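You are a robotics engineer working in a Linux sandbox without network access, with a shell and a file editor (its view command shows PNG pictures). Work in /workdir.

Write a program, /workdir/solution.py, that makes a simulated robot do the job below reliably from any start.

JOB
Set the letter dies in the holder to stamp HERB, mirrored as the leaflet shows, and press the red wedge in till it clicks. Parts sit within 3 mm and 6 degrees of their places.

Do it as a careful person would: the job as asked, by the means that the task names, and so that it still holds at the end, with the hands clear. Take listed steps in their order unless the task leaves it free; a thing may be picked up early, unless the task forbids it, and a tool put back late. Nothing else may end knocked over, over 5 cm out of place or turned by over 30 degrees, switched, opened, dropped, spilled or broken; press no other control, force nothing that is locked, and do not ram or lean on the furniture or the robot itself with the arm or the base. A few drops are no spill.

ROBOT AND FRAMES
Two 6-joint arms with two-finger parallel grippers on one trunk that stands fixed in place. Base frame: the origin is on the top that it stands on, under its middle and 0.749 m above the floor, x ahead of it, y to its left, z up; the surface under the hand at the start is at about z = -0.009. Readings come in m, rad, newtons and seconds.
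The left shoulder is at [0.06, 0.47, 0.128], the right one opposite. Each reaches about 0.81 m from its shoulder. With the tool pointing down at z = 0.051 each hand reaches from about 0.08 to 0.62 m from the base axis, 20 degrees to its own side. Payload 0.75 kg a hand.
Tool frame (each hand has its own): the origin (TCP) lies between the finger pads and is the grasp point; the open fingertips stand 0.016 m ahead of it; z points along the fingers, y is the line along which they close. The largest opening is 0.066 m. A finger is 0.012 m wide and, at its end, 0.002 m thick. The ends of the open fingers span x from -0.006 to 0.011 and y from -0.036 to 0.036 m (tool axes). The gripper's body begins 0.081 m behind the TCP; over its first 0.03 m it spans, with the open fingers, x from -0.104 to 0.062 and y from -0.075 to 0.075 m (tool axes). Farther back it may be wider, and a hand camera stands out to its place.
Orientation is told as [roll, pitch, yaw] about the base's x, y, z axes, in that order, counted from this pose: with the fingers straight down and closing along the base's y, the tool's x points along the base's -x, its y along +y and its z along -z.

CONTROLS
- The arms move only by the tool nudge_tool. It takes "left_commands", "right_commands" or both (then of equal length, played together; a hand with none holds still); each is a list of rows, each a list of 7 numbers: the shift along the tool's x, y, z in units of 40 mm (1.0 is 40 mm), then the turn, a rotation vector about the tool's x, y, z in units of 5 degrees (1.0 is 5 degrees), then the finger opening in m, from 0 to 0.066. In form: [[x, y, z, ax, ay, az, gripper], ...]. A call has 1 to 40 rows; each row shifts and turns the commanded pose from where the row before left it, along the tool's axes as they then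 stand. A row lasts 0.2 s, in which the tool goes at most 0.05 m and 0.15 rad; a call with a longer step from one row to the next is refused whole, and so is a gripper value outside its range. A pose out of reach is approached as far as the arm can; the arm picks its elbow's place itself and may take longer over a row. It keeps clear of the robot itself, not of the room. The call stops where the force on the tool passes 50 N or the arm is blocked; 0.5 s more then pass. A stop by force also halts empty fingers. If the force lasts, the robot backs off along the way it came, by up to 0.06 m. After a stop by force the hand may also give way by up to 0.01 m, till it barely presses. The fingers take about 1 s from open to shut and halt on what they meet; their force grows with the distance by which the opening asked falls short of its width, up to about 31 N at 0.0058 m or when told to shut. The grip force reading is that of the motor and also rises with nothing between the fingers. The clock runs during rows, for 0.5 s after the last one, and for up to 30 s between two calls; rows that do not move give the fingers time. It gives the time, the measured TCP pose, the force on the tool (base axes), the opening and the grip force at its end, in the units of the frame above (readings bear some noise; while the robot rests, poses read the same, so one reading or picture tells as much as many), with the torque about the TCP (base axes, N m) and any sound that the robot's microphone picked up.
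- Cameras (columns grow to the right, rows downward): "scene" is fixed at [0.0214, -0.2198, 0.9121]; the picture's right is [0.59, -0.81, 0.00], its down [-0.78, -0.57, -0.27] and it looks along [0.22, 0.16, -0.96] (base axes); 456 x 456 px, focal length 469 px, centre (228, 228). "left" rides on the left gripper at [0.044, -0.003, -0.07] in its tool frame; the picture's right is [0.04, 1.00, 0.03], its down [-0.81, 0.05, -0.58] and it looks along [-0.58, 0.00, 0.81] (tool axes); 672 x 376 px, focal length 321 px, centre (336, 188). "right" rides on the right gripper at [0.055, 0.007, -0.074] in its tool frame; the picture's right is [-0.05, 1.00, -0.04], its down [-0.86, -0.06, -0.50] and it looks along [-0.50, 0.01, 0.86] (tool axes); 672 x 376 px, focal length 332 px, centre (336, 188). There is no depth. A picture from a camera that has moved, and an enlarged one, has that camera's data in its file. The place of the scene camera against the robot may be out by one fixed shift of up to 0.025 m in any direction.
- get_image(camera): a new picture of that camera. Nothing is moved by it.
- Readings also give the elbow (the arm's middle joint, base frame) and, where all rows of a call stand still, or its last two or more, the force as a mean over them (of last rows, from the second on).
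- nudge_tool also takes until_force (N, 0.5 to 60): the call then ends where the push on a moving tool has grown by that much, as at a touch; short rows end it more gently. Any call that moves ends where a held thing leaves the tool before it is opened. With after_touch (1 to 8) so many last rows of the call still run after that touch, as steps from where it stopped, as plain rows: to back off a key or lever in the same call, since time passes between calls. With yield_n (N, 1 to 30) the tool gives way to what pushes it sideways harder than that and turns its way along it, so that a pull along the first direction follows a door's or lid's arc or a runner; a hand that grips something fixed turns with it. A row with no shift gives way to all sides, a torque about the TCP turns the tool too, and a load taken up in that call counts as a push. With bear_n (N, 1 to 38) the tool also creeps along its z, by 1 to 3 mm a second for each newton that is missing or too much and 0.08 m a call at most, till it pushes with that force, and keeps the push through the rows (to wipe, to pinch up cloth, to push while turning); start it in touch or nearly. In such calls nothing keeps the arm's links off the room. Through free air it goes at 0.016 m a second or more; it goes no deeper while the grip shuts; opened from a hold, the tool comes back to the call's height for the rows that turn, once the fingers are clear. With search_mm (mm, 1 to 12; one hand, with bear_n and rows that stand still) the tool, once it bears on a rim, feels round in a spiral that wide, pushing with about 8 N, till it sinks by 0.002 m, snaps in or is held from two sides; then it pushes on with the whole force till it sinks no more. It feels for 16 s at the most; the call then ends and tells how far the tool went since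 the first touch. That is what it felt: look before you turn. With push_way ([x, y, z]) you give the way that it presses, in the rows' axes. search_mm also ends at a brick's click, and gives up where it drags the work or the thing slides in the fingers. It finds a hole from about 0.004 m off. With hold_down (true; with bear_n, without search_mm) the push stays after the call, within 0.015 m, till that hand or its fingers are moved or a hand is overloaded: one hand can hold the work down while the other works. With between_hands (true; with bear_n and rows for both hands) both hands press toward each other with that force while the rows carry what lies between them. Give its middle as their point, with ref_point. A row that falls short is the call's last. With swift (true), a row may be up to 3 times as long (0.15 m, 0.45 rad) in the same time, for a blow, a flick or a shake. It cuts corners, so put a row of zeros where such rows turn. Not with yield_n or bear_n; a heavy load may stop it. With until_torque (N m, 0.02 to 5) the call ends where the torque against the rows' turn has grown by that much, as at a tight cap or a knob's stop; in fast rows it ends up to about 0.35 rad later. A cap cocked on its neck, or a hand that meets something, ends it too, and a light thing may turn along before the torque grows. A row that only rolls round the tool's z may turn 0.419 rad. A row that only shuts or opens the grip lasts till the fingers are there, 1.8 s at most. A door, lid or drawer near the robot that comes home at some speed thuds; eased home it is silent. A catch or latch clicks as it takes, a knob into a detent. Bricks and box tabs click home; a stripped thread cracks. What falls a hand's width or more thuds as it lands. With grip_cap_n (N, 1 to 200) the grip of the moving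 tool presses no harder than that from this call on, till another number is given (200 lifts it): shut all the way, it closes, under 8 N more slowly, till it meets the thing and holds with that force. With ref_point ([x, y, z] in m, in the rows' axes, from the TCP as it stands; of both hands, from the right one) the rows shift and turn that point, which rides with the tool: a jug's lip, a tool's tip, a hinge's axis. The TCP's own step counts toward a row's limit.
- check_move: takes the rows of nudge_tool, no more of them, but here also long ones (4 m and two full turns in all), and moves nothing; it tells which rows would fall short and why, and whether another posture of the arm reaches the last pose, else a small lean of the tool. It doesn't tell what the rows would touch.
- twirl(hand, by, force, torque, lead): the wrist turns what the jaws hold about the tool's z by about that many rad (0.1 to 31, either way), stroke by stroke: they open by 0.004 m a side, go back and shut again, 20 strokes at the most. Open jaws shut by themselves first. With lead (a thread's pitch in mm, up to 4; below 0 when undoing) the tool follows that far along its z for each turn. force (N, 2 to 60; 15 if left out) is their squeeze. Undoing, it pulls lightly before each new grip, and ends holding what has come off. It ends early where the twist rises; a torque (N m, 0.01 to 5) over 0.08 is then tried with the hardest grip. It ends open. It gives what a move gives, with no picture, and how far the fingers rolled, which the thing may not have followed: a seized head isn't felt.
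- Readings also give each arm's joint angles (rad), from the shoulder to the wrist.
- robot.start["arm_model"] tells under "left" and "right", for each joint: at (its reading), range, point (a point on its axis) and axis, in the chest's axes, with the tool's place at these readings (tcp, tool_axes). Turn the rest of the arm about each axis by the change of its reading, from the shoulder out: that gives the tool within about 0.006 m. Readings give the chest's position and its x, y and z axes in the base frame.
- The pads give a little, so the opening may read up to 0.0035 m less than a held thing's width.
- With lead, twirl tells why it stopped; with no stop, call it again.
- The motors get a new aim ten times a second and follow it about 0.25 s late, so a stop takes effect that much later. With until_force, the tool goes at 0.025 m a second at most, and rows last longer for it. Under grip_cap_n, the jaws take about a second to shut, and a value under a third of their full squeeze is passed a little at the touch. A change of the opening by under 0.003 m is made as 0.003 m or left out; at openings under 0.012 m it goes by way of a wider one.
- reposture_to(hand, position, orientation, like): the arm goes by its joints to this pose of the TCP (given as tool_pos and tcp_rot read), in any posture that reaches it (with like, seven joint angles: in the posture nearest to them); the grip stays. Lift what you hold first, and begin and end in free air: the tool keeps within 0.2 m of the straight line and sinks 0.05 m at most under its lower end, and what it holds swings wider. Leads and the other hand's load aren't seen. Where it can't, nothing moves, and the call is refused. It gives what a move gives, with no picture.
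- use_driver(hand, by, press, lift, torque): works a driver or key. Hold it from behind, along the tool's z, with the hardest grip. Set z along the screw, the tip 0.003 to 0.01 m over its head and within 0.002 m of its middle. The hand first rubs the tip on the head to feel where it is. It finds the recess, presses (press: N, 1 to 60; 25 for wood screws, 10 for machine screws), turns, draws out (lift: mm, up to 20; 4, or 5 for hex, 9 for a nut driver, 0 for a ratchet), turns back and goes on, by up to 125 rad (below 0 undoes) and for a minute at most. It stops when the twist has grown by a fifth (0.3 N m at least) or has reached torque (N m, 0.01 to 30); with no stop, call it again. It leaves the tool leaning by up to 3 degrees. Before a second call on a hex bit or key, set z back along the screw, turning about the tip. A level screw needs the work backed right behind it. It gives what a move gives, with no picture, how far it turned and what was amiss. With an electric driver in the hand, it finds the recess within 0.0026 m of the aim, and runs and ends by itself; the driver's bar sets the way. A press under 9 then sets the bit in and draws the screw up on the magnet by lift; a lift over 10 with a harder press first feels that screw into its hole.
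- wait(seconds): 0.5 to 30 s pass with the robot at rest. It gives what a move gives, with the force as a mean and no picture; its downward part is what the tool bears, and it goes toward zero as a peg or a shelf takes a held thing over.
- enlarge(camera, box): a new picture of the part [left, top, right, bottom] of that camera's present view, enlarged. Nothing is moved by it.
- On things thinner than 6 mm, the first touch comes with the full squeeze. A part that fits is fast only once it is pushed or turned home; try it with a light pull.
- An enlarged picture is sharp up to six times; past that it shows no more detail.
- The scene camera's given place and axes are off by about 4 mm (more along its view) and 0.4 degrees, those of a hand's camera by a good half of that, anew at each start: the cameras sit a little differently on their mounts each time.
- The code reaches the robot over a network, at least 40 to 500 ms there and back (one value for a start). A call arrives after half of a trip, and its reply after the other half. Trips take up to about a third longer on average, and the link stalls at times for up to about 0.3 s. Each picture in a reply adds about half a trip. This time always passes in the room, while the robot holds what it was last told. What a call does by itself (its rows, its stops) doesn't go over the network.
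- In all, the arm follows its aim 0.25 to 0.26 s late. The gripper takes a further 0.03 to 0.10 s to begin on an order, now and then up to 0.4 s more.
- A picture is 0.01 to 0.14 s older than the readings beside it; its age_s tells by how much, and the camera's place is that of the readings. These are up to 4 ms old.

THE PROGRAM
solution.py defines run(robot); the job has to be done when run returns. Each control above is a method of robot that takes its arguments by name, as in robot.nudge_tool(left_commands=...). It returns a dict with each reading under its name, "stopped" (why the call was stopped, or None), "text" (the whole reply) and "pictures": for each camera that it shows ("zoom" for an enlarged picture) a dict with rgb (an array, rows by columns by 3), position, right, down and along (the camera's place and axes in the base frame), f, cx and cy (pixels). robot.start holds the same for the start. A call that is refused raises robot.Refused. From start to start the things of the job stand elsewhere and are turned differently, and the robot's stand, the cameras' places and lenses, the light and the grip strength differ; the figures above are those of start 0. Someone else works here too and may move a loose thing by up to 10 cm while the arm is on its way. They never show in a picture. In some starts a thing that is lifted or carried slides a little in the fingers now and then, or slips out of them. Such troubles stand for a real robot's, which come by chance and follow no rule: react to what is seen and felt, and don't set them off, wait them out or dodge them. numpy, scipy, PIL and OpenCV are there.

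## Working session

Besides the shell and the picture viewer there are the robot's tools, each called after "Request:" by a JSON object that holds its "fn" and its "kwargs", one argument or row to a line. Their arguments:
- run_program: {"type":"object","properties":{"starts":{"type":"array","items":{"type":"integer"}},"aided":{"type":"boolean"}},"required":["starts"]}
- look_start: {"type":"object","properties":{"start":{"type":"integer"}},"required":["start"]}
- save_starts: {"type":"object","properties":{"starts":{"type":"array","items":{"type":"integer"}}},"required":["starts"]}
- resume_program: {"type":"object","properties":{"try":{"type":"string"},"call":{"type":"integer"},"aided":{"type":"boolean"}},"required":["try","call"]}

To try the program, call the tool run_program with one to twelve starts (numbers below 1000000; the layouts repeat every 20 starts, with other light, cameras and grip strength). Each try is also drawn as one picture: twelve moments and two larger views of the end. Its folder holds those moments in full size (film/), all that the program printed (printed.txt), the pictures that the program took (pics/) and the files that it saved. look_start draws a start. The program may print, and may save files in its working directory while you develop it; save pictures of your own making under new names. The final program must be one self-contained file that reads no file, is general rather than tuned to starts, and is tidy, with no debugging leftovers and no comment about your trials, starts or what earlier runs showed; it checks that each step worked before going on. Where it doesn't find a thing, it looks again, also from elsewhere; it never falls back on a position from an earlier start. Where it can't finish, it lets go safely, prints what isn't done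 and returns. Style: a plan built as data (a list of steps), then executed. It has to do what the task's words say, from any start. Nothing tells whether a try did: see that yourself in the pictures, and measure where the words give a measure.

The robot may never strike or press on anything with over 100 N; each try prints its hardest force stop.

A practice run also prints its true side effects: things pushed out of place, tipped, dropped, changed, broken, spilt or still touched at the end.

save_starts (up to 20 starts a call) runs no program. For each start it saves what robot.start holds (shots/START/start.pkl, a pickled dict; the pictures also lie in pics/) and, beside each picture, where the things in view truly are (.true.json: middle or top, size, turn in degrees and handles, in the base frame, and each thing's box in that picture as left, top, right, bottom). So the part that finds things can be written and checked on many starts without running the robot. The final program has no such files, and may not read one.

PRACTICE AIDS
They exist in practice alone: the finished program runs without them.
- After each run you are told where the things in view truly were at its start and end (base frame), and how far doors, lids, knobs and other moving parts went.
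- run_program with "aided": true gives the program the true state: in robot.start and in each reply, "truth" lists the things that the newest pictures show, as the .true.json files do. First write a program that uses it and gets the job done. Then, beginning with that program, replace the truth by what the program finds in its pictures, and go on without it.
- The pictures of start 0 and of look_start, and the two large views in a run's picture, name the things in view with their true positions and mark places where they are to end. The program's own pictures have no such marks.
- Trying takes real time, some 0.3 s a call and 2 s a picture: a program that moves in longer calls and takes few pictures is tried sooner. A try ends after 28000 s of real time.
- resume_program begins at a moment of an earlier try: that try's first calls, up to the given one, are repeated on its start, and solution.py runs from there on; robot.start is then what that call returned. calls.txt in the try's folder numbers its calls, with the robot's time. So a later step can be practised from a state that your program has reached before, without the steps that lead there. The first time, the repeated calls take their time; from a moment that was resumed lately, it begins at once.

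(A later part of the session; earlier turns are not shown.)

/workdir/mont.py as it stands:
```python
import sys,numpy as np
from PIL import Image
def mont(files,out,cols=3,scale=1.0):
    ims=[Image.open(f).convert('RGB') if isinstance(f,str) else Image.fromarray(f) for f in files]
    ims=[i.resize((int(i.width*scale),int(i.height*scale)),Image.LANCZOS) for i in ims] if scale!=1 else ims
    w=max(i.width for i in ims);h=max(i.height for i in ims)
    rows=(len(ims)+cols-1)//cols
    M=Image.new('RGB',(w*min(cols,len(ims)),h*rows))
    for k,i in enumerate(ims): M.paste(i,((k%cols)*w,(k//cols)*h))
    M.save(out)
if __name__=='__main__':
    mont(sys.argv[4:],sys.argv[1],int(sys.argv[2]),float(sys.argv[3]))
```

```bash
cd /workdir && cat runs/012_start5/log.txt | cut -c1-220 | sed -n 40,330p
```

```text
   20 fit r S 0.75 [ 0.5 -0.2 -0.6  0.0 -0.1 -0.4] 
21 r travel<view_from 26 F [-3.4 -8.1 -2.0] w65.9   [227.6  64.0  96.8]
   22 fit r holder 0.89 [-0.0 -1.1 -0.2 -0.5  0.4  0.0] 
   22 fit r holder 0.89 [-0.0 -0.0  0.0 -0.1  0.1 -0.0] 
   22 fit r E 0.73 [-0.2 -0.2  0.6 -0.2  0.2 -0.4] 
23 r travel<park 25 F [-0.8  0.7 -5.5] w65.9   [ 275.6 -470.2  204.0]
24 l travel<view_from 21 F [-2.0  9.6 -2.5] w65.9   [158.3  62.0 133.4]
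   25 fit l holder 0.85 [-1.9 14.7  1.0  0.4  1.9 -1.2] 
   25 fit l holder 0.85 [ 0.0 -0.3  0.1 -0.3  0.4  0.1] 
   25 fit l E 0.70 [ 0.6 -0.4 -0.6 -0.1 -0.2  0.2] 
   25 fit l A 0.83 [ 0.8  0.2  0.4  0.1  0.0 -0.1] 
   25 fit l B 0.82 [-0.1 -0.1 -0.2  0.0  0.1  0.1] 
26 l travel<view_from 20 F [-3.1  5.6 -0.3] w65.9   [218.1  94.4  90.9]
   27 fit l holder 0.84 [ 1.2 -0.5 -0.7 -0.5 -0.1 -0.1] 
   27 fit l holder 0.84 [ 0.0 -0.0 -0.1 -0.2 -0.0 -0.0] 
   27 fit l wedge 0.85 [-0.5  0.1  0.4  0.5 -0.1  0.1] 
   27 fit l E 0.71 [-0.0 -0.0  0.1 -0.1  0.0 -0.2] 
   27 fit l R 0.64 [-0.3  0.3  0.1 -0.0 -0.1 -0.6] 
   27 fit l L 0.59 [ 1.0  0.5 -0.6  0.0 -0.0  0.1] 
   27 fit l B 0.92 [-0.2 -0.3  0.4 -0.1  0.0  0.4] 
>> insert ['B']
>> pick ['B']
  = choose_grasp left y[0.0 1.0 0.0] z[ 0.0  0.0 -1.0]
28 l travel<pick 34 F [ 1.8 -1.3  2.7] w42.1   [322.9  77.1  60.5]
   30 fit l B 0.93 [ 2.1 -0.2  0.5 -0.4  0.5 -0.6] 
31 l settle<pick 7 F [ 1.4 -1.4  4.4] w42.1   [321.3  78.0  34.4]
   32 fit l B 0.91 [ 0.0 -0.3  0.0 -0.1  0.0  0.1] 
33 l settle<pick 6 F [ 0.5 -1.1  4.0] w42.1   [321.3  77.8  13.7]
34 l grip<pick 4 F [-1.1  3.5  5.0] w28.9   [321.7  77.9  13.2]
35 l pick<insert 9 F [-0.2 -0.5 -7.1] w28.9  ('B',) [  40.2   84.9    6.2   -0.3    0.5 -140.9]
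   36 fit l B 0.90 [-0.1 -0.4 -0.3  0.1  0.0 -0.2] rel[  40.1   85.3    5.9   -0.3    0.4 -141.1] TRUE mid[40.8 86.8  5.9] -141.0 1
  = choose_target seat [226.7  84.3  12.4] up[-0.0 -0.0  1.0]
>> set_in ['B']
37 l travel<set_in 35 F [ 0.5 -2.1  3.4] w28.9  ('B',) [ 4.2  2.1 43.7 10.1  0.1  0.2]
   38 fit l holder 0.86 [ 0.1 -0.0  0.1  0.1  0.1 -0.1] 
   38 fit l B 0.87 [ 0.0  0.4 -0.1  0.2 -0.2 -0.0] rel[ 3.9  2.5 43.6 10.3 -0.1  0.3] TRUE mid[ 3.6 -0.6 43.9] 0.0 10
39 l settle<set_in 4 F [0.2 0.0 2.2] w28.9  ('B',) [ 3.4  1.5 37.4 10.1  0.1 -0.1]
40 l settle<set_in 6 F [ 0.9 -1.3  1.9] w28.9  ('B',) [ 3.5  1.5 18.8 10.0  0.3  0.0]
   41 fit l holder 0.90 [-0.1  0.3  0.1  0.3  0.2  0.1] 
   41 fit l B 0.86 [-0.4  0.2  0.3 -0.3  0.2  0.0] rel[ 3.0  1.5 18.8  9.5  0.3 -0.0] TRUE mid[ 3.2 -1.6 18.9] 0.0 10
42 l settle<set_in 4 F [  4.8 -11.3  -2.9] w28.9  ('B',) [ 2.2  0.6 17.2  9.8  0.1  0.2]
43 l settle<set_in 3 F [ 0.2 -0.6 -2.5] w28.9  ('B',) [ 3.2  0.7 17.3 10.0 -0.1  0.0]
44 l settle<set_in 3 F [ 1.5 -3.5 -2.3] w28.9  ('B',) [ 3.2  0.7 17.3 10.0 -0.1  0.0]
45 l settle<set_in 3 F [ 0.7  0.4 -1.9] w28.9  ('B',) [ 1.3  2.2 17.5 10.4  0.4 -0.1]
46 l settle<set_in 3 F [ 1.1 -2.3 -1.2] w28.9  ('B',) [ 2.8  1.2 17.4 10.1  0.0 -0.2]
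47 l feel<set_in 3 F [-0.2 -0.1  2.2] w28.9  ('B',) [ 2.7  1.3 14.0 10.2  0.3 -0.2]
48 l feel<set_in 3 F [-0.3  0.6  2.1] w28.9  ('B',) [ 3.0  1.1 12.9 10.1  0.3 -0.2]
49 l feel<set_in 4 F [ 1.8 -2.2 -2.0] w28.9  ('B',) [ 1.9 -0.5 12.7  9.7  0.5  0.0]
50 l feel<set_in 6 F [ 2.9 -5.5 -1.1] w28.9  ('B',) [ 3.3 -0.1 10.4  5.3  0.5  0.2]
51 l feel<set_in 3 F [ 2.4 -5.3 -2.4] w28.9  ('B',) [ 3.4 -0.1 10.4  5.3  0.5  0.2]
52 l feel<set_in 6 F [ 0.2 -1.8 -2.4] w28.9  ('B',) [ 2.4 -0.4  9.4  0.5  0.9  0.1]
53 l feel<set_in 3 F [ 1.9 -2.1 -3.0] w28.9  ('B',) [ 2.4 -0.4  9.4  0.5  0.9  0.1]
54 l feel<set_in 4 F [ 2.8 -7.6 -0.3] w28.9  ('B',) [ 1.6 -0.3  1.6  0.5  0.1  0.0]
55 l feel<set_in 3 F [ 1.5 -4.5 -2.9] w28.9  ('B',) [-0.3 -0.3  1.7  0.5  0.6  0.0]
   56 fit l holder 0.90 [ 0.4  0.0 -0.3  0.2  0.0 -0.0] 
   56 fit l B 0.84 [ 0.3  0.0 -0.5  0.4 -0.1  0.2] rel[-0.4 -0.2  1.5  0.7  0.5  0.2] TRUE mid[-0.8 -0.9  1.9] 0.0 1
57 l let_go<set_in 2 F [-1.1  1.2 -3.9] w28.9  ('B',) [-0.4 -0.2  1.5  0.7  0.5  0.2]
58 l grip<let_go 4 F [ 1.3 -0.5 -2.4] w41.7  ('B',) [-0.8  0.3  1.6  0.8  0.6  0.2]
59 l set_in<insert 10 F [-0.3  1.2 -5.1] w41.7   [226.7  81.4  73.3]
   60 fit l holder 0.88 [ 0.5 -0.8 -0.3 -0.4 -0.4  0.1] 
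   60 fit l B 0.81 [-0.4 -1.4  1.4 -3.7 -0.3 -0.6] rel[-0.3 -1.4  1.2 -3.6 -0.3 -0.6] TRUE mid[-0.4  0.0 -0.1] 0.0 0
>> insert ['R']
>> pick ['R']
  = choose_grasp right y[-0.0 -1.0 -0.0] z[-0.3  0.0 -1.0]
61 l travel<park 20 F [-0.4 -1.6 -5.5] w41.7   [274.6 469.4 204.1]
62 r travel<pick 30 F [1.3 0.3 2.6] w42.1   [ 307.7 -173.6   57.0]
   64 fit r R 0.95 [-0.4 -1.3 -0.6 -0.1 -0.4  0.2] 
65 r settle<pick 7 F [2.9 0.4 3.6] w42.1   [ 302.8 -167.8   31.0]
   66 fit r R 0.91 [ 0.1  0.1  0.0  0.0 -0.1  0.0] 
67 r settle<pick 6 F [1.5 1.2 3.9] w42.1   [ 300.2 -162.2   13.4]
68 r grip<pick 4 F [-2.1 -3.8  3.6] w28.9   [ 298.9 -162.6   13.0]
69 r pick<insert 9 F [ 0.1 -0.7 -7.3] w28.9  ('R',) [235.5 -28.2   7.6  -0.1  -0.2   7.6]
   70 fit r R 0.90 [-0.0 -1.1 -0.2 -0.5  0.1  0.3] rel[235.6 -29.3   7.4  -0.6  -0.2   7.9] TRUE mid[238.3 -27.9   6.9] 8.0 1
  = choose_target seat [233.4  66.5  12.0] up[-0.0 -0.0  1.0]
>> set_in ['R']
71 r travel<set_in 15 F [-0.5 -2.0  1.4] w28.9  ('R',) [ 5.8 -0.3 40.9  9.8 -0.0  0.3]
   72 fit r holder 0.93 [-1.1  0.6  1.1  0.1  0.5 -0.2] 
   72 fit r R 0.87 [-0.2  0.2  0.2  0.1 -0.3  0.1] rel[ 6.4 -0.7 39.8  9.8 -0.8  0.6] TRUE mid[ 7.4 -3.7 39.9] 1.0 10
73 r settle<set_in 3 F [-2.3 -5.7  0.3] w28.9  ('R',) [ 3.8  0.6 35.3  9.8 -0.4  0.3]
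74 r settle<set_in 5 F [0.4 2.0 1.5] w28.9  ('R',) [ 2.2  1.6 21.7 10.2  0.1 -0.1]
75 r settle<set_in 3 F [-0.1 -2.0  0.9] w28.9  ('R',) [ 3.0  1.2 19.5 10.0 -0.2 -0.1]
   76 fit r holder 0.90 [-0.6  0.2 -0.0 -0.4  0.4 -0.0] 
   76 fit r R 0.88 [ 0.4  0.2 -0.2 -0.3 -0.3 -0.0] rel[ 3.8  1.0 19.4 10.0 -0.8 -0.1] TRUE mid[ 5.1 -1.6 19.9] 0.0 10
77 r settle<set_in 3 F [2.1 4.3 1.1] w28.9  ('R',) [ 2.9  1.9 19.0 10.3 -0.6 -0.2]
78 r settle<set_in 3 F [-0.7 -3.7 -1.5] w28.9  ('R',) [ 1.6  0.6 18.9 10.0 -0.2  0.1]
79 r settle<set_in 3 F [ 1.1  0.8 -1.3] w28.9  ('R',) [ 1.8  0.9 18.9 10.0 -0.2 -0.2]
80 r settle<set_in 3 F [ 0.1  2.9 -0.3] w28.9  ('R',) [ 1.7  1.1 19.0 10.1 -0.2 -0.2]
81 r settle<set_in 3 F [2.1 6.6 0.5] w28.9  ('R',) [ 1.6  2.9 19.4 10.6 -0.2  0.0]
82 r settle<set_in 3 F [ 0.7  2.4 -2.3] w28.9  ('R',) [ 2.3  2.0 18.8 10.3 -0.4 -0.2]
83 r settle<set_in 3 F [ 0.2  0.1 -1.1] w28.9  ('R',) [ 3.2  1.3 18.5 10.2 -0.6 -0.2]
84 r settle<set_in 3 F [-0.3 -1.8 -0.7] w28.9  ('R',) [ 3.2  0.9 18.4 10.1 -0.6  0.1]
85 r settle<set_in 3 F [1.2 6.3 0.3] w28.9  ('R',) [ 0.5  1.4 19.1 10.2  0.1 -0.1]
86 r feel<set_in 5 F [ 0.8 -0.9  1.3] w28.9  ('R',) [ 2.6  1.2 11.8 10.0 -0.8  0.1]
87 r feel<set_in 4 F [1.9 4.4 0.2] w28.9  ('R',) [ 3.0 -0.0 11.4  9.7 -0.9  0.4]
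88 r feel<set_in 7 F [ -3.9 -11.8  -1.4] w28.9  ('R',) [ 4.6 -0.0  8.4  5.2 -0.3 -0.3]
89 r feel<set_in 3 F [ 0.0 -1.1 -1.9] w28.9  ('R',) [ 4.3 -0.0  8.4  5.1 -0.2  0.0]
90 r feel<set_in 7 F [ -5.1 -11.8  -2.8] w28.9  ('R',) [ 4.4 -0.3  5.8 -0.1 -0.3  0.0]
91 r feel<set_in 3 F [ 0.3 -1.2 -2.2] w28.9  ('R',) [ 4.0 -0.4  5.6 -0.1 -0.2  0.3]
92 r feel<set_in 4 F [-1.8 -4.7  0.4] w28.9  ('R',) [ 3.5 -0.5 -0.4 -0.4 -0.3  0.2]
93 r feel<set_in 4 F [0.5 3.4 0.3] w28.9  ('R',) [-1.8  0.2  1.1 -0.3  1.1 -0.2]
   94 fit r holder 0.81 [ 0.6  0.1 -0.3  0.6  0.1 -0.0] 
   94 fit r B 0.91 [-1.0  0.9 -1.4  1.7 -1.0  1.2] rel[ 0.1 -0.5  0.1 -2.0 -1.1  0.7] TRUE mid[-0.4  0.0 -0.1] 0.0 0
   94 fit r R 0.89 [ 0.3 -0.1 -0.2  0.3  0.3 -0.2] rel[-0.8  0.2  1.6 -0.7  1.5 -0.3] TRUE mid[0.5 0.3 1.9] 0.0 3
95 r let_go<set_in 2 F [ 0.3 -2.1 -0.7] w28.9  ('R',) [-0.8  0.2  1.6 -0.7  1.5 -0.3]
96 r grip<let_go 4 F [1.2 0.7 0.1] w41.7  ('R',) [-1.1  0.4  1.7 -0.6  1.6 -0.4]
97 r set_in<insert 10 F [-0.4  1.5 -4.7] w41.7   [236.4  56.4  66.3]
   98 fit r holder 0.88 [ 1.0 -0.1  0.4  0.2  0.0  0.2] 
   98 fit r R 0.91 [-1.1 -0.4  0.2 -0.6 -0.8  0.1] rel[-0.4 -0.4  0.3 -0.6 -0.7  0.0] TRUE mid[ 0.1 -0.6 -0.1] 0.0 0
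   98 fit r B 0.89 [-0.9  0.2 -0.2  0.3  1.5 -0.2] rel[-0.7 -0.3  0.0 -1.8  0.3  0.5] TRUE mid[-0.5  0.0 -0.1] 0.0 0
>> insert ['E']
>> pick ['E']
  = choose_grasp right y[0.0 1.0 0.0] z[ 0.0  0.0 -1.0]
99 r travel<pick 21 F [1.1 1.3 4.0] w41.7   [ 243.2 -114.4   57.6]
   101 fit r E 0.95 [-0.7 -0.1 -0.5  0.1  0.8  0.2] 
102 r settle<pick 7 F [0.2 1.9 3.6] w41.7   [ 245.2 -114.2   31.1]
   103 fit r E 0.93 [-0.0  0.0 -0.1  0.0  0.0 -0.0] 
104 r settle<pick 6 F [1.1 1.7 3.3] w41.7   [ 245.1 -114.4   12.2]
105 r grip<pick 4 F [-0.4  0.5  3.7] w28.9   [ 244.9 -114.3   12.0]
106 r pick<insert 9 F [-0.7  0.1 -7.0] w28.9  ('E',) [155.0 -60.0   9.5  -0.7   0.1 120.7]
   107 fit r E 0.90 [ 0.0  0.1 -0.0  0.1  0.2  0.1] rel[154.9 -60.0   9.5  -0.9   0.3 120.8] TRUE mid[156.4 -60.5   8.9] 121.0 0
  = choose_target seat [240.3  50.6  11.8] up[-0.0  0.0  1.0]
>> set_in ['E']
108 r travel<set_in 31 F [ 0.4 -0.1  1.3] w28.9  ('E',) [ 5.9  3.4 42.3 10.0 -0.0 -0.2]
   109 fit r holder 0.89 [-0.1  0.1  1.0  0.2  0.0 -0.1] 
   109 fit r R 0.85 [ 0.0  0.7 -0.9  1.7  0.5  0.4] rel[-0.7  0.2 -0.2  1.0 -0.1  0.4] TRUE mid[ 0.1 -0.6 -0.1] 0.0 0
   109 fit r B 0.87 [ 0.2 -0.6  0.5 -0.8 -0.7 -1.0] rel[-0.3 -0.9  0.1 -2.5 -0.3 -0.4] TRUE mid[-0.5  0.0 -0.1] 0.0 0
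   109 fit r E 0.79 [-0.3 -0.5  0.1 -0.2 -0.3  0.0] rel[ 5.5  2.6 41.2  9.5 -0.3 -0.3] TRUE mid[ 6.1  0.0 41.9] 0.0 10
110 r settle<set_in 4 F [4.1 9.2 0.6] w28.9  ('E',) [ 2.9  1.2 36.1  9.8  0.1 -0.2]
111 r settle<set_in 6 F [1.0 2.9 2.7] w28.9  ('E',) [ 2.7  1.9 21.1 10.0  0.1  0.0]
112 r settle<set_in 3 F [-2.2 -5.6  0.0] w28.9  ('E',) [ 3.1  0.1 19.6  9.5 -0.0 -0.0]
113 r settle<set_in 4 F [-3.0 -4.1 -2.8] w28.9  ('E',) [ 2.6  0.6 19.3  9.6  0.1 -0.0]
   114 fit r holder 0.92 [-0.4  0.4  0.1  0.1 -0.1 -0.2] 
   114 fit r R 0.90 [ 1.0  0.7 -1.2  1.2 -0.6  0.2] rel[-0.1  0.9 -0.6  2.2 -0.6  0.5] TRUE mid[ 0.1 -0.6 -0.1] 0.0 0
   114 fit r B 0.90 [-0.5 -0.0  0.3  0.1  0.9 -0.1] rel[-0.6 -0.8 -0.1 -2.5  0.6 -0.5] TRUE mid[-0.4  0.0 -0.1] 0.0 0
   114 fit r E 0.85 [ 0.1  0.5  0.2 -0.1 -0.2 -0.0] rel[ 2.7  0.7 20.0  9.4  0.1  0.1] TRUE mid[ 3.0 -2.0 19.9] 0.0 10
115 r settle<set_in 4 F [ 1.1 -1.1  1.6] w28.9  ('E',) [ 1.6  3.7 19.3 10.3  0.1  0.0]
116 r settle<set_in 4 F [ 0.3  5.1 -1.6] w28.9  ('E',) [ 1.7  1.3 18.2  9.7  0.1 -0.0]
117 r feel<set_in 4 F [-1.8 -7.4  0.3] w28.9  ('E',) [ 2.7  0.2 10.4  9.2 -0.5  0.1]
118 r feel<set_in 5 F [ 4.0  8.1 -3.9] w28.9  ('E',) [ 3.0 -0.2 10.3  8.9 -0.4  0.2]
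119 r feel<set_in 7 F [ -4.2 -12.0  -1.7] w28.9  ('E',) [ 4.1 -0.1  8.0  5.3 -0.1  0.1]
120 r feel<set_in 4 F [ 3.8 14.3 -2.6] w28.9  ('E',) [ 3.0 -0.2  8.1  5.2  0.2  0.1]
121 r feel<set_in 8 F [ -4.6 -13.3  -2.6] w28.9  ('E',) [ 3.2 -0.6  6.1  0.1 -0.3 -0.0]
122 r feel<set_in 4 F [ 5.9 17.0 -1.9] w28.9  ('E',) [ 2.4 -0.3  6.5  0.1 -0.1 -0.1]
123 r feel<set_in 5 F [-2.3 -5.1  0.1] w28.9  ('E',) [ 2.1 -0.7  1.4 -0.1 -0.2  0.2]
124 r feel<set_in 4 F [ 2.4  7.4 -0.8] w28.9  ('E',) [-0.4 -0.1  1.5 -0.1  0.6 -0.0]
   125 fit r holder 0.97 [-0.3 -0.1  0.2  0.2  0.0 -0.0] 
   125 fit r R 0.91 [ 0.1 -0.2  0.1 -0.4 -0.3  0.2] rel[ 0.1  0.7 -0.6  1.7 -0.8  0.6] TRUE mid[-0.9 -0.2 -0.1] 0.0 0
   125 fit r B 0.93 [-0.3  0.1 -0.3  0.0  0.7  0.1] rel[-0.9 -0.7 -0.2 -2.6  1.3 -0.4] TRUE mid[-0.5  0.0 -0.1] 0.0 0
   125 fit r E 0.88 [ 0.1  0.1 -0.3  0.1 -0.3  0.1] rel[-0.1  0.2  1.1 -0.2  0.3  0.1] TRUE mid[-0.2  0.5  1.9] 0.0 1
126 r let_go<set_in 2 F [ 2.5  9.3 -0.8] w28.9  ('E',) [-0.1  0.4  0.1 -0.1  0.4  0.1]
127 r grip<let_go 4 F [ 0.7  3.1 -0.8] w41.7  ('E',) [ 0.8 -0.4 -0.1 -0.3  0.2  0.1]
128 r set_in<insert 10 F [-0.4 -1.1 -5.4] w41.7   [241.4  47.6  65.7]
   129 fit r holder 0.91 [ 0.2 -0.2 -0.0 -0.2  0.0 -0.1] 
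   129 fit r E 0.89 [-0.2  0.1 -0.1 -0.5 -0.8 -0.1] rel[-0.2  0.1 -0.1 -0.5 -0.8 -0.1] TRUE mid[-0.2  0.5 -0.1] 0.0 0
   129 fit r R 0.86 [-0.3  0.1  0.4 -0.0  0.0 -0.1] rel[ 0.0  0.7 -0.5  1.8 -0.9  0.6] TRUE mid[-0.9 -0.2 -0.1] 0.0 0
   129 fit r B 0.90 [-0.3  0.0 -0.1  0.1  0.7  0.3] rel[-1.2 -0.7 -0.2 -2.4  2.0 -0.2] TRUE mid[-0.4  0.0 -0.1] 0.0 0
>> insert ['H']
>> pick ['H']
  = choose_grasp right y[-0.0 -1.0 -0.0] z[ 0.0  0.0 -1.0]
130 r travel<pick 35 F [1.1 1.5 3.9] w41.7   [ 113.6 -118.4   57.9]
   132 fit r H 0.93 [-0.5 -0.6 -0.3 -0.2 -0.4 -0.0] 
133 r settle<pick 7 F [1.0 1.4 3.8] w41.7   [ 112.6 -116.3   29.4]
   134 fit r H 0.92 [ 0.1 -0.0  0.1 -0.0  0.0  0.0] 
135 r settle<pick 5 F [1.2 1.6 3.5] w41.7   [ 112.5 -116.4   13.7]
136 r settle<pick 4 F [-1.2 -2.4 -1.0] w41.7   [ 112.6 -116.0   13.6]
137 r grip<pick 4 F [-0.1  2.2  0.1] w28.9   [ 112.8 -114.1   13.6]
138 r pick<insert 8 F [ 0.3 -0.8 -7.0] w28.9  ('H',) [  85.1 -179.7   11.1   -0.0   -0.3  -12.3]
   139 fit r H 0.87 [-0.4  0.6  0.4 -0.2 -0.1 -0.1] rel[  84.9 -179.1   11.5   -0.2   -0.3  -12.4] TRUE mid[  86.8 -180.2    9.9] -12.0 0
  = choose_target seat [247.3  33.5  11.3] up[-0.0  0.0  1.0]
>> set_in ['H']
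140 r travel<set_in 13 F [-1.6 -4.2 -0.3] w28.9  ('H',) [ 5.9  0.1 39.1  9.5 -0.2 -0.0]
   141 fit r holder 0.88 [-0.7  0.8  0.4  0.0 -0.3  0.1] 
   141 fit r R 0.90 [-0.7 -0.1  0.6 -0.4  0.4 -0.7] rel[-0.5  0.5 -0.1  1.4 -0.4  0.0] TRUE mid[-0.9 -0.2 -0.1] 0.0 0
   141 fit r B 0.89 [-0.0  0.7 -0.2  1.4 -0.6  0.1] rel[-1.1 -0.1 -0.0 -1.2  1.5 -0.0] TRUE mid[-0.5  0.0 -0.1] 0.0 0
   141 fit r H 0.77 [ 0.6 -0.3 -0.4 -0.1 -0.4  0.2] rel[ 7.6 -1.2 38.1  9.1 -0.6  0.0] TRUE mid[ 8.2 -4.5 38.9] 0.0 10
142 r settle<set_in 3 F [-0.1 -1.2  0.2] w28.9  ('H',) [ 2.9  1.2 34.4 10.0 -0.0  0.1]
143 r settle<set_in 5 F [0.2 1.2 2.4] w28.9  ('H',) [ 3.2  0.2 17.9  9.8  0.1 -0.2]
   144 fit r holder 0.85 [ 0.2 -0.1 -0.4 -0.2 -0.1 -0.0] 
   144 fit r E 0.89 [-0.2  0.1  0.2  0.4  0.1 -0.0] rel[-0.3  0.2  0.1 -0.1 -0.7 -0.1] TRUE mid[-0.2  0.5 -0.1] 0.0 0
   144 fit r R 0.89 [-0.7 -0.2 -0.1 -0.4  1.2 -0.7] rel[-1.2  0.3 -0.0  1.1  0.7 -0.6] TRUE mid[-0.9 -0.2 -0.1] 0.0 0
   144 fit r B 0.91 [-0.2  0.5 -0.2  1.2 -0.2 -0.4] rel[-1.3  0.3 -0.0 -0.1  1.3 -0.4] TRUE mid[-0.5  0.0 -0.1] 0.0 0
   144 fit r H 0.84 [ 0.1  0.1  0.5 -0.1 -0.0  0.1] rel[ 3.2  0.2 19.0  9.7  0.1  0.0] TRUE mid[ 3.6 -2.5 18.9] 0.0 11
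145 r settle<set_in 4 F [ -3.3 -14.3  -2.3] w28.9  ('H',) [ 0.6  1.1 19.0  9.8 -0.0 -0.1]
146 r settle<set_in 3 F [ 0.9  0.8 -2.1] w28.9  ('H',) [-0.7  1.6 19.7  9.9  0.3  0.1]
147 r settle<set_in 4 F [-0.5 -4.9 -0.3] w28.9  ('H',) [-0.5  1.9 17.7  9.8  0.2  0.1]
148 r settle<set_in 4 F [-0.6 -0.7 -1.2] w28.9  ('H',) [-0.4  2.0 17.7  9.9  0.1 -0.2]
149 r settle<set_in 3 F [-2.0 -3.7 -2.9] w28.9  ('H',) [-0.5  1.8 17.7  9.8  0.2 -0.2]
150 r settle<set_in 3 F [ 0.3 -3.1 -2.8] w28.9  ('H',) [-0.5  1.8 17.7  9.8  0.2 -0.2]
151 r settle<set_in 3 F [-2.1 -7.2 -2.9] w28.9  ('H',) [-0.8  0.1 17.3  9.4  0.2  0.2]
152 r settle<set_in 3 F [-0.4 -2.4 -0.5] w28.9  ('H',) [-0.9  0.6 17.5  9.5  0.3  0.2]
153 r settle<set_in 3 F [-2.0 -6.1 -4.2] w28.9  ('H',) [-0.9  0.6 17.5  9.5  0.3  0.2]
154 r feel<set_in 4 F [-1.0 -3.7  1.6] w28.9  ('H',) [-0.6  3.9 13.4  9.9  0.2  0.1]
155 r feel<set_in 5 F [-0.4 -1.3 -2.8] w28.9  ('H',) [-0.6 -0.1 12.6  8.8  0.3 -0.1]
156 r feel<set_in 6 F [ -4.9 -14.0  -1.4] w28.9  ('H',) [-0.6  0.8 10.5  5.4  0.2 -0.3]
157 r feel<set_in 3 F [-1.9 -6.0 -3.3] w28.9  ('H',) [-0.7 -0.1 11.0  5.1  0.2  0.1]
158 r feel<set_in 7 F [ -5.6 -14.5   0.1] w28.9  ('H',) [-0.6  3.0 12.2  0.9  0.1 -0.5]
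159 r feel<set_in 4 F [-2.7 -8.5  4.7] w28.9  ('H',) [-0.9  3.2 12.3  0.9  0.2 -0.4]
160 r feel<set_in 5 F [ -4.7 -15.3   9.1] w28.9  ('H',) [-1.2  4.1 12.2  0.9  0.2 -0.1]
   161 fit r holder 0.89 [-0.0  0.1  0.1  0.3 -0.2  0.2] 
   161 fit r E 0.93 [-0.3  0.4 -0.0  0.4 -0.1  0.1] rel[-0.6  0.5  0.1  0.2 -0.9 -0.0] TRUE mid[-0.2  0.5 -0.1] 0.0 0
   161 fit r R 0.90 [-0.2 -0.3  0.1 -0.7  0.5  0.1] rel[-1.5  0.0 -0.0  0.4  1.2 -0.5] TRUE mid[-0.9 -0.2 -0.1] 0.0 0
   161 fit r B 0.92 [-0.1  0.0 -0.2 -0.1  0.0  0.1] rel[-1.4  0.3 -0.0 -0.3  1.4 -0.3] TRUE mid[-0.5  0.0 -0.1] 0.0 0
   161 fit r H 0.85 [ 0.3  0.1  0.2 -0.0 -0.0 -0.0] rel[-0.7  4.1 12.2  0.7  0.3 -0.3] TRUE mid[-0.4  3.5 12.9] 0.0 2
162 r let_go<set_in 5 F [ 1.1  0.1 -0.4] w28.9  ('H',) [-0.2  6.5 12.3  0.9  0.3 -0.4]
163 r grip<let_go 4 F [-2.1 -7.0 -1.8] w41.7  ('H',) [-1.3  6.5 14.1  0.9  0.4 -0.4]
164 r set_in<insert 11 F [-0.2 -0.2 -5.6] w41.7   [252.6  38.2  83.5]
   165 fit r holder 0.83 [ 0.3  0.3  0.6  0.3 -0.3  0.1] 
   165 fit r E 0.65 [-0.4  0.1 -0.1  0.1  0.5  0.0] rel[-0.9  0.7 -0.0  0.2 -0.4 -0.0] TRUE mid[-0.2  0.5 -0.1] 0.0 0
   165 fit r R 0.88 [-0.2 -0.1  0.1 -0.2  0.5  0.1] rel[-1.7  0.0  0.0  0.1  1.7 -0.5] TRUE mid[-0.9 -0.2 -0.1] 0.0 0
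   165 fit r B 0.90 [-0.1 -0.1 -0.1 -0.2  0.3 -0.1] rel[-1.5  0.3 -0.0 -0.6  1.7 -0.4] TRUE mid[-0.5  0.0 -0.1] 0.0 0
   165 fit r H -0.28 [-1.6  2.2  1.4 -3.3 -0.2 -1.0] rel[-0.0  0.0 -0.0  0.0 -0.0  0.0] TRUE mid[-0.6  0.3  4.9] 0.0 38
>> insert ['wedge']
>> pick ['wedge']
>> orient_wedge []
166 r travel<view_from 19 F [1.4 0.6 4.9] w65.9   [ 354.0 -189.2   49.3]
   168 fit r wedge 0.92 [ 0.3  0.8  1.6 -1.8  0.2  0.0] 
  = choose_grasp right y[0.0 1.0 0.0] z[-1.0  0.0 -0.0]
169 r travel<pick 20 F [1.0 1.6 4.2] w33.9   [ 387.3 -159.4   47.7]
   171 fit r wedge 0.97 [ 0.9 -0.6 -0.6  0.6 -0.3  0.0] 
172 r settle<pick 7 F [-0.2  0.0  2.6] w33.9   [ 387.7 -159.2   19.8]
   173 fit r wedge 0.94 [-0.1 -0.1  0.1 -0.1 -0.2 -0.0] 
174 r settle<pick 5 F [0.5 1.8 2.4] w33.9   [ 387.5 -158.5    4.0]
175 r settle<pick 4 F [-1.8 -2.8 -2.3] w33.9   [ 386.8 -159.8    4.0]
176 r settle<pick 3 F [ 1.0  0.4 -1.1] w33.9   [ 387.9 -159.1    4.0]
177 r grip<pick 4 F [-4.9 -5.3  0.0] w19.9   [ 386.6 -159.8    4.1]
178 r pick<insert 8 F [ 0.7  0.0 -5.7] w19.9  ('wedge',) [202.2  57.8  16.0  -1.3  90.0   0.8]
   179 fit r wedge 0.92 [-1.2  0.5  0.3 -0.3 -0.4 -0.6] rel[202.6  57.3  14.7  -1.6  90.3   0.1] TRUE mid[214.2  57.9   3.8] 139.0 90
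  = choose_target table [300.0 -47.3   3.1] up[1.0 0.0 0.0]
>> set_down []
180 r travel<set_down 12 F [0.9 2.4 2.6] w19.9  ('wedge',) [ 77.5  17.3  26.5  16.9  89.1 -17.7]
   181 fit r holder 0.87 [ 2.3  0.3 -1.2  0.1 -0.3 -0.0] 
   181 fit r wedge 0.96 [ 0.2  0.2  0.3  0.1 -0.1 -0.2] rel[ 75.4  16.8  27.6  16.6  89.6 -17.8] TRUE mid[88.5 12.4 14.8] 157.0 90
182 r settle<set_down 8 F [1.9 1.6 2.8] w19.9  ('wedge',) [ 76.8  17.5  -2.0  17.1  88.9 -18.3]
183 r set_down<insert 4 F [-0.8 -0.2  2.7] w19.9  ('wedge',) [ 75.9  18.8  -8.9  17.0  88.9 -18.0]
184 r let_go<set_down 3 F [-1.3 -3.1 -0.9] w19.9  ('wedge',) [ 75.9  17.8  -8.9  16.8  88.9 -18.2]
185 r grip<let_go 4 F [2.3 5.1 0.0] w32.8  ('wedge',) [ 74.7  19.4  -8.8  17.1  89.3 -17.9]
186 r set_down<insert 9 F [-1.5  0.1 -5.2] w32.8   [299.3 -56.8  40.0]
>> pick ['wedge']
  = choose_grasp right y[0.0 1.0 0.0] z[-0.7  0.0 -0.7]
187 r travel<pick 17 F [1.0 1.9 4.2] w32.8   [298.9 -95.7  33.6]
   189 fit r wedge 0.97 [ 0.5  0.6  0.3  0.1  0.1 -0.2] 
190 r settle<pick 8 F [-4.3 -5.8  3.0] w32.8   [298.9 -76.8  14.9]
   191 fit r wedge 0.95 [-0.3 -0.1 -0.9  0.3 -0.0 -0.1] 
192 r settle<pick 5 F [-4.2 -6.2  1.6] w32.8   [299.2 -64.5   3.3]
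193 r settle<pick 3 F [ 0.2  0.3 -1.3] w32.8   [299.4 -64.0   3.6]
194 r settle<pick 3 F [2.1 0.3 0.0] w32.8   [301.4 -63.0   4.5]
195 r settle<pick 3 F [ 5.3  3.7 -1.3] w32.8   [301.7 -62.7   4.9]
196 r settle<pick 3 F [ 1.5  0.7 -3.4] w32.8   [299.7 -63.5   3.9]
197 r settle<pick 3 F [-0.1  0.2 -2.1] w32.8   [300.1 -64.0   3.4]
198 r grip<pick 4 F [1.8 1.0 0.6] w19.9   [300.3 -64.6   3.1]
199 r pick<insert 8 F [-0.3  0.3 -6.6] w19.9  ('wedge',) [ 76.8  18.0  17.6  16.9  88.8 -17.5]
   200 fit r wedge 0.76 [ 0.1 -0.2 -0.0  1.1 -0.5 -1.5] rel[ 76.9  18.2  17.7  15.0  89.7 -17.8] TRUE mid[89.8 12.9  4.8] -86.0 90
  = choose_target seat [254.3  17.0  11.8] up[0.0 0.0 1.0]
>> set_in ['wedge']
201 r travel<set_in 37 F [0.8 1.9 3.6] w19.9  ('wedge',) [ 6.7  2.7 41.8  9.9 -0.2 -0.2]
   202 fit r holder 0.81 [ 1.0 -0.8 -0.3 -0.5 -0.1  0.1] 
   202 fit r E 0.64 [-0.1 -1.0  0.3 -1.8  0.3  0.7] rel[-1.0 -0.2  0.1 -1.5 -0.1  0.7] TRUE mid[-0.2  0.5 -0.1] 0.0 0
   202 fit r R 0.87 [ 0.2 -0.8  0.5 -1.3  0.0  0.9] rel[-1.6 -0.7  0.1 -0.9  1.7  0.4] TRUE mid[-0.8 -0.2 -0.1] 0.0 0
   202 fit r B 0.90 [ 0.1  0.4 -0.2  0.4 -0.2 -0.1] rel[-1.3  0.5 -0.0 -0.1  1.5 -0.4] TRUE mid[-0.4  0.0 -0.1] 0.0 0
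   202 fit r H -0.49 [-0.8 -2.8  1.2 -0.1 -0.4  1.0] rel[-0.0 -0.0 -0.1 -0.0  0.0  0.0] TRUE mid[-0.7  0.3  4.9] 0.0 38
   202 fit r wedge 0.66 [ 1.0 -1.5  1.9 -4.9 -1.5  4.2] rel[ 6.7  0.8 43.4  5.5 -2.0  3.6] TRUE mid[ 6.3  0.5 42.8] 1.0 9
203 r settle<set_in 9 F [ 6.4  7.5 -2.4] w19.9  ('wedge',) [ 2.8  0.6 36.4 10.1 -0.2  0.0]
204 r settle<set_in 7 F [0.8 1.5 3.8] w19.9  ('wedge',) [ 1.7  0.3 18.7 10.0  0.2  0.1]
205 r settle<set_in 4 F [ 0.4 -0.8 -1.6] w19.9  ('wedge',) [ 3.9  2.0 17.0 10.1 -0.6 -0.4]
   206 fit r holder 0.83 [-0.4 -0.2  0.1 -0.3 -0.1 -0.1] 
   206 fit r E 0.56 [ 0.3 -0.1 -0.1  0.1 -0.0  0.1] rel[-0.8 -0.3  0.1 -1.2 -0.1  0.8] TRUE mid[-0.2  0.5 -0.1] 0.0 0
   206 fit r R 0.87 [ 0.5 -0.1  0.1 -0.1 -0.5  0.4] rel[-1.2 -0.8  0.1 -0.8  1.3  0.7] TRUE mid[-0.8 -0.2 -0.1] 0.0 0
   206 fit r H -0.45 [-0.8 -0.9  0.7  4.9 -1.1  3.2] rel[-0.0  0.0 -0.1 -0.0 -0.0 -0.0] TRUE mid[-0.7  0.3  4.9] 0.0 38
   206 fit r wedge 0.79 [-0.7  0.9  0.7  2.5  0.5 -2.0] rel[ 3.6  2.8 17.6 12.8  0.2 -2.3] TRUE mid[ 4.0  0.4 16.8] -2.0 14
207 r settle<set_in 5 F [-6.1 -7.9  1.3] w19.9  ('wedge',) [-0.5  1.8 17.1  9.9  0.1 -0.2]
208 r settle<set_in 3 F [ 0.8  0.0 -0.9] w19.9  ('wedge',) [-0.2  2.5 17.0 10.0  0.0 -0.1]
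209 r settle<set_in 3 F [-0.6 -0.8 -0.4] w19.9  ('wedge',) [-1.1  1.8 18.2 10.3  0.4  0.4]
210 r feel<set_in 4 F [-4.8 -6.9  2.6] w19.9  ('wedge',) [-0.7  1.1 11.7  9.9  0.1  0.5]
211 r feel<set_in 3 F [-2.6 -3.6 -0.6] w19.9  ('wedge',) [-0.5 -1.3 11.4  9.2  0.1  0.9]
212 r feel<set_in 5 F [-4.0 -6.3  2.0] w19.9  ('wedge',) [ 0.2 -1.4 10.2  5.9 -1.1 -0.8]
213 r feel<set_in 3 F [ 0.3  0.9 -1.8] w19.9  ('wedge',) [-0.0 -1.4 10.5  5.9 -1.0 -0.7]
214 r feel<set_in 7 F [-6.2 -7.8  1.2] w19.9  ('wedge',) [-0.7 -0.7  7.8  0.1 -0.2  0.0]
215 r feel<set_in 3 F [ 0.2  1.5 -1.0] w19.9  ('wedge',) [-0.9 -1.0  7.9 -0.0 -0.2 -0.0]
216 r feel<set_in 4 F [-2.7 -4.9  5.5] w19.9  ('wedge',) [-0.9 -0.2  2.5  0.1 -0.1  0.2]
   217 fit r holder 0.89 [-1.3 -0.2 -1.1 -0.1 -0.1  0.1] 
   217 fit r E 0.64 [ 0.3  0.3 -0.4  0.7  0.2 -0.1] rel[-0.6  0.0  0.0 -0.5  0.1  0.6] TRUE mid[-0.2  0.5 -0.1] 0.0 0
   217 fit r R 0.92 [-0.1  0.1  0.1 -0.0  0.3 -0.3] rel[-1.3 -0.7  0.2 -0.8  1.6  0.5] TRUE mid[ 0.1 -0.6 -0.1] 0.0 0
   217 fit r H -0.43 [-0.4 -1.8  0.4  2.4  0.2  1.0] rel[-0.1 -0.0 -0.1 -0.0 -0.0 -0.0] TRUE mid[ 0.2 -0.1  4.9] 0.0 36
   217 fit r wedge 0.49 [ 0.3 -0.8 -0.7 -2.7 -0.5  0.5] rel[ 0.3 -0.3  3.7  0.1  0.1  0.1] TRUE mid[-0.5  0.1  1.8] 0.0 2
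   217 fit r wedge 0.62 [-0.7 -1.7 -1.7 -5.4  1.6  3.7] rel[-0.3 -2.0  2.0 -5.3  1.6  3.8] TRUE mid[-0.5  0.1  1.8] 0.0 2
218 r let_go<set_in 3 F [1.1 0.7 1.3] w19.9  ('wedge',) [-0.3 -2.1  2.0 -5.3  1.6  3.8]
219 r grip<let_go 4 F [-1.1 -0.2  0.5] w33.1  ('wedge',) [-0.4 -2.6  2.1 -5.4  1.7  3.9]
220 r set_in<insert 9 F [ 4.1  7.5 -4.5] w33.1   [265.0  -9.0  58.0]
   221 fit r holder 0.77 [ 0.1  0.2  0.3  0.0  0.3 -0.1] 
   221 fit r wedge 0.88 [ 0.9 -0.3  3.0 -1.1 -0.1 -1.4] rel[ 0.7 -0.3  2.6 -1.0 -0.1 -1.4] TRUE mid[ 0.5 -0.3  1.7] 0.0 0
   221 fit r E 0.66 [ 0.1  0.1 -0.5  0.4  0.1 -0.2] rel[-0.6  0.1 -0.2 -0.2  0.2  0.5] TRUE mid[-0.2  0.5 -0.1] 0.0 0
```

```bash
cd /workdir && ls runs runs/012_start5 runs/012_start5/film; cat dev/lib.py dev/show.py dev/a_j.py dev/a_sag.py
```

```text
runs:
002_start1
003_start1
004_start1
005_start1
006_start12
006_start5
006_start7
007_start4
008_start20
008_start21
008_start22
008_start23
008_start24
008_start25
008_start26
008_start27
008_start28
008_start29
009_start5
010_start5
011_start5
012_start5

runs/012_start5:
calls.txt
data.pkl
film
film.png
log.txt
pics
printed.txt
solution.py

runs/012_start5/film:
00_0s.png
01_15s.png
02_34s.png
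03_60s.png
04_91s.png
05_112s.png
06_148s.png
07_176s.png
08_224s.png
09_289s.png
10_347s.png
11_414s.png
import sys,json,pickle,glob,time;sys.path.insert(0,'/workdir')
exec(''.join(open(f).read() for f in sorted(glob.glob('/workdir/src/[1-8]*.py'))))
from mont import mont
np.set_printoptions(precision=2,suppress=True,linewidth=200)
class Fake:
    def __init__(s,i): s.start=pickle.load(open(f'/workdir/shots/{i}/start.pkl','rb'))
def world(i=0):
    r=Fake(i);return World({h:Arm(r,h) for h in('left','right')}),r
TN={n:f'letter {n.lower()} die' for n in 'BREHASL'};TN.update(wedge='locking wedge',holder='die holder')
def draw(view,T,samples,k=2,im=None):
    im=cv2.resize(np.uint8(view.rgb),None,fx=k,fy=k,interpolation=cv2.INTER_CUBIC) if im is None else im
    for p,kind in zip(view.project(T,samples[:,:3]),samples[:,9]):
        cv2.circle(im,tuple(np.int32(np.rint((p+.5)*k-.5))),1,[(0,255,255),(255,0,255),(255,255,255)][int(kind)],-1)
    return im
def truth(i):
    out={}
    for f in glob.glob(f'/workdir/shots/{i%20}/pics/*.true.json'):
        d=json.load(open(f))
        for t in [v for v in d.values() if isinstance(v,list)][0]: out[t['name']]=t
    return out
exec(open('dev/lib.py').read())
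L=pickle.load(open(glob.glob('runs/'+sys.argv[1])[0]+'/data.pkl','rb'));ims=[]
for n in map(int,sys.argv[2:]):
    p=list(L['calls'][abs(n)-1][2]['pictures'].values())[0];v=View('x',p);im=p['rgb'].copy()
    for key,(m,_,q,T,S) in {f[1]:f for f in L['fits'] if f[0]==n}.items(): draw(v,T,S,1,im)
    cv2.putText(im,str(n),(5,20),0,.6,(255,255,0));ims.append(im)
mont(ims,'pics/a.png',2)
exec(open('dev/lib.py').read())
np.set_printoptions(precision=0,floatmode='fixed')
L=pickle.load(open(glob.glob('runs/'+sys.argv[1])[0]+'/data.pkl','rb'));a,b=map(int,sys.argv[2:4]);ref=None
f=lambda v:' '.join('%5.0f'%(1000*x) for x in v)
for n,side,who,q0,C,q,F in L['moves']:
    if a<=n<=b:
        if ref is None: ref=q;print(f(q))
        print(n,'dq',f(q-q0),'| c0-q0',f(C[0][:3]-q0[:3]),'| c-q',f(C[-1]-q))
exec(open('dev/lib.py').read())
np.set_printoptions(precision=1,floatmode='fixed')
for d in sys.argv[1:]:
  L=pickle.load(open(d+'/data.pkl','rb'))
  class R: start=L['start']
  for side in('left','right'):
    a=Arm(R,side);rows=[];c=a.command
    for k,kw,o in L['calls']:
        if k!='nudge_tool' or side+'_commands' not in kw: continue
        if o['stopped'] or len(kw)>1: break
        q0=a.joints;cs=[a.ik(c)]
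        for r in kw[side+'_commands']: c=c@twist(np.array(r[:6])*np.repeat([40,5*DEG],3));cs.append(a.ik(c))
        a.take(o);last=cs[-1]-cs[max(-3,-len(cs))];dq=a.joints-q0
        rows.append((a.joints,(cs[-1]-a.joints)*1000,np.where((abs(dq)>.004)&(dq*last>0),np.sign(dq),0)))
    Q,e,s=map(np.array,zip(*rows));T=np.array([a.fk(q) for q in Q])
    lever=np.array([-slope(lambda d:apply(a.fk(q+d),[0,0,-100]),6)[1][2] for q in Q])/1000
    out=[]
    for j in range(6):
        m=s[:,j]!=0;A=np.c_[s[m,j],lever[m,j]+(j in(0,5))];x=np.linalg.lstsq(A,e[m,j],rcond=None)[0]
        for _ in range(5): wt=1/np.hypot(3,e[m,j]-A@x);x=np.linalg.lstsq(A*wt[:,None],e[m,j]*wt,rcond=None)[0]
        out.append(f'{x} ({1.48*np.median(abs(e[m,j]-A@x)):.1f})')
    print(d[-8:],side[0],len(Q),*out)
```

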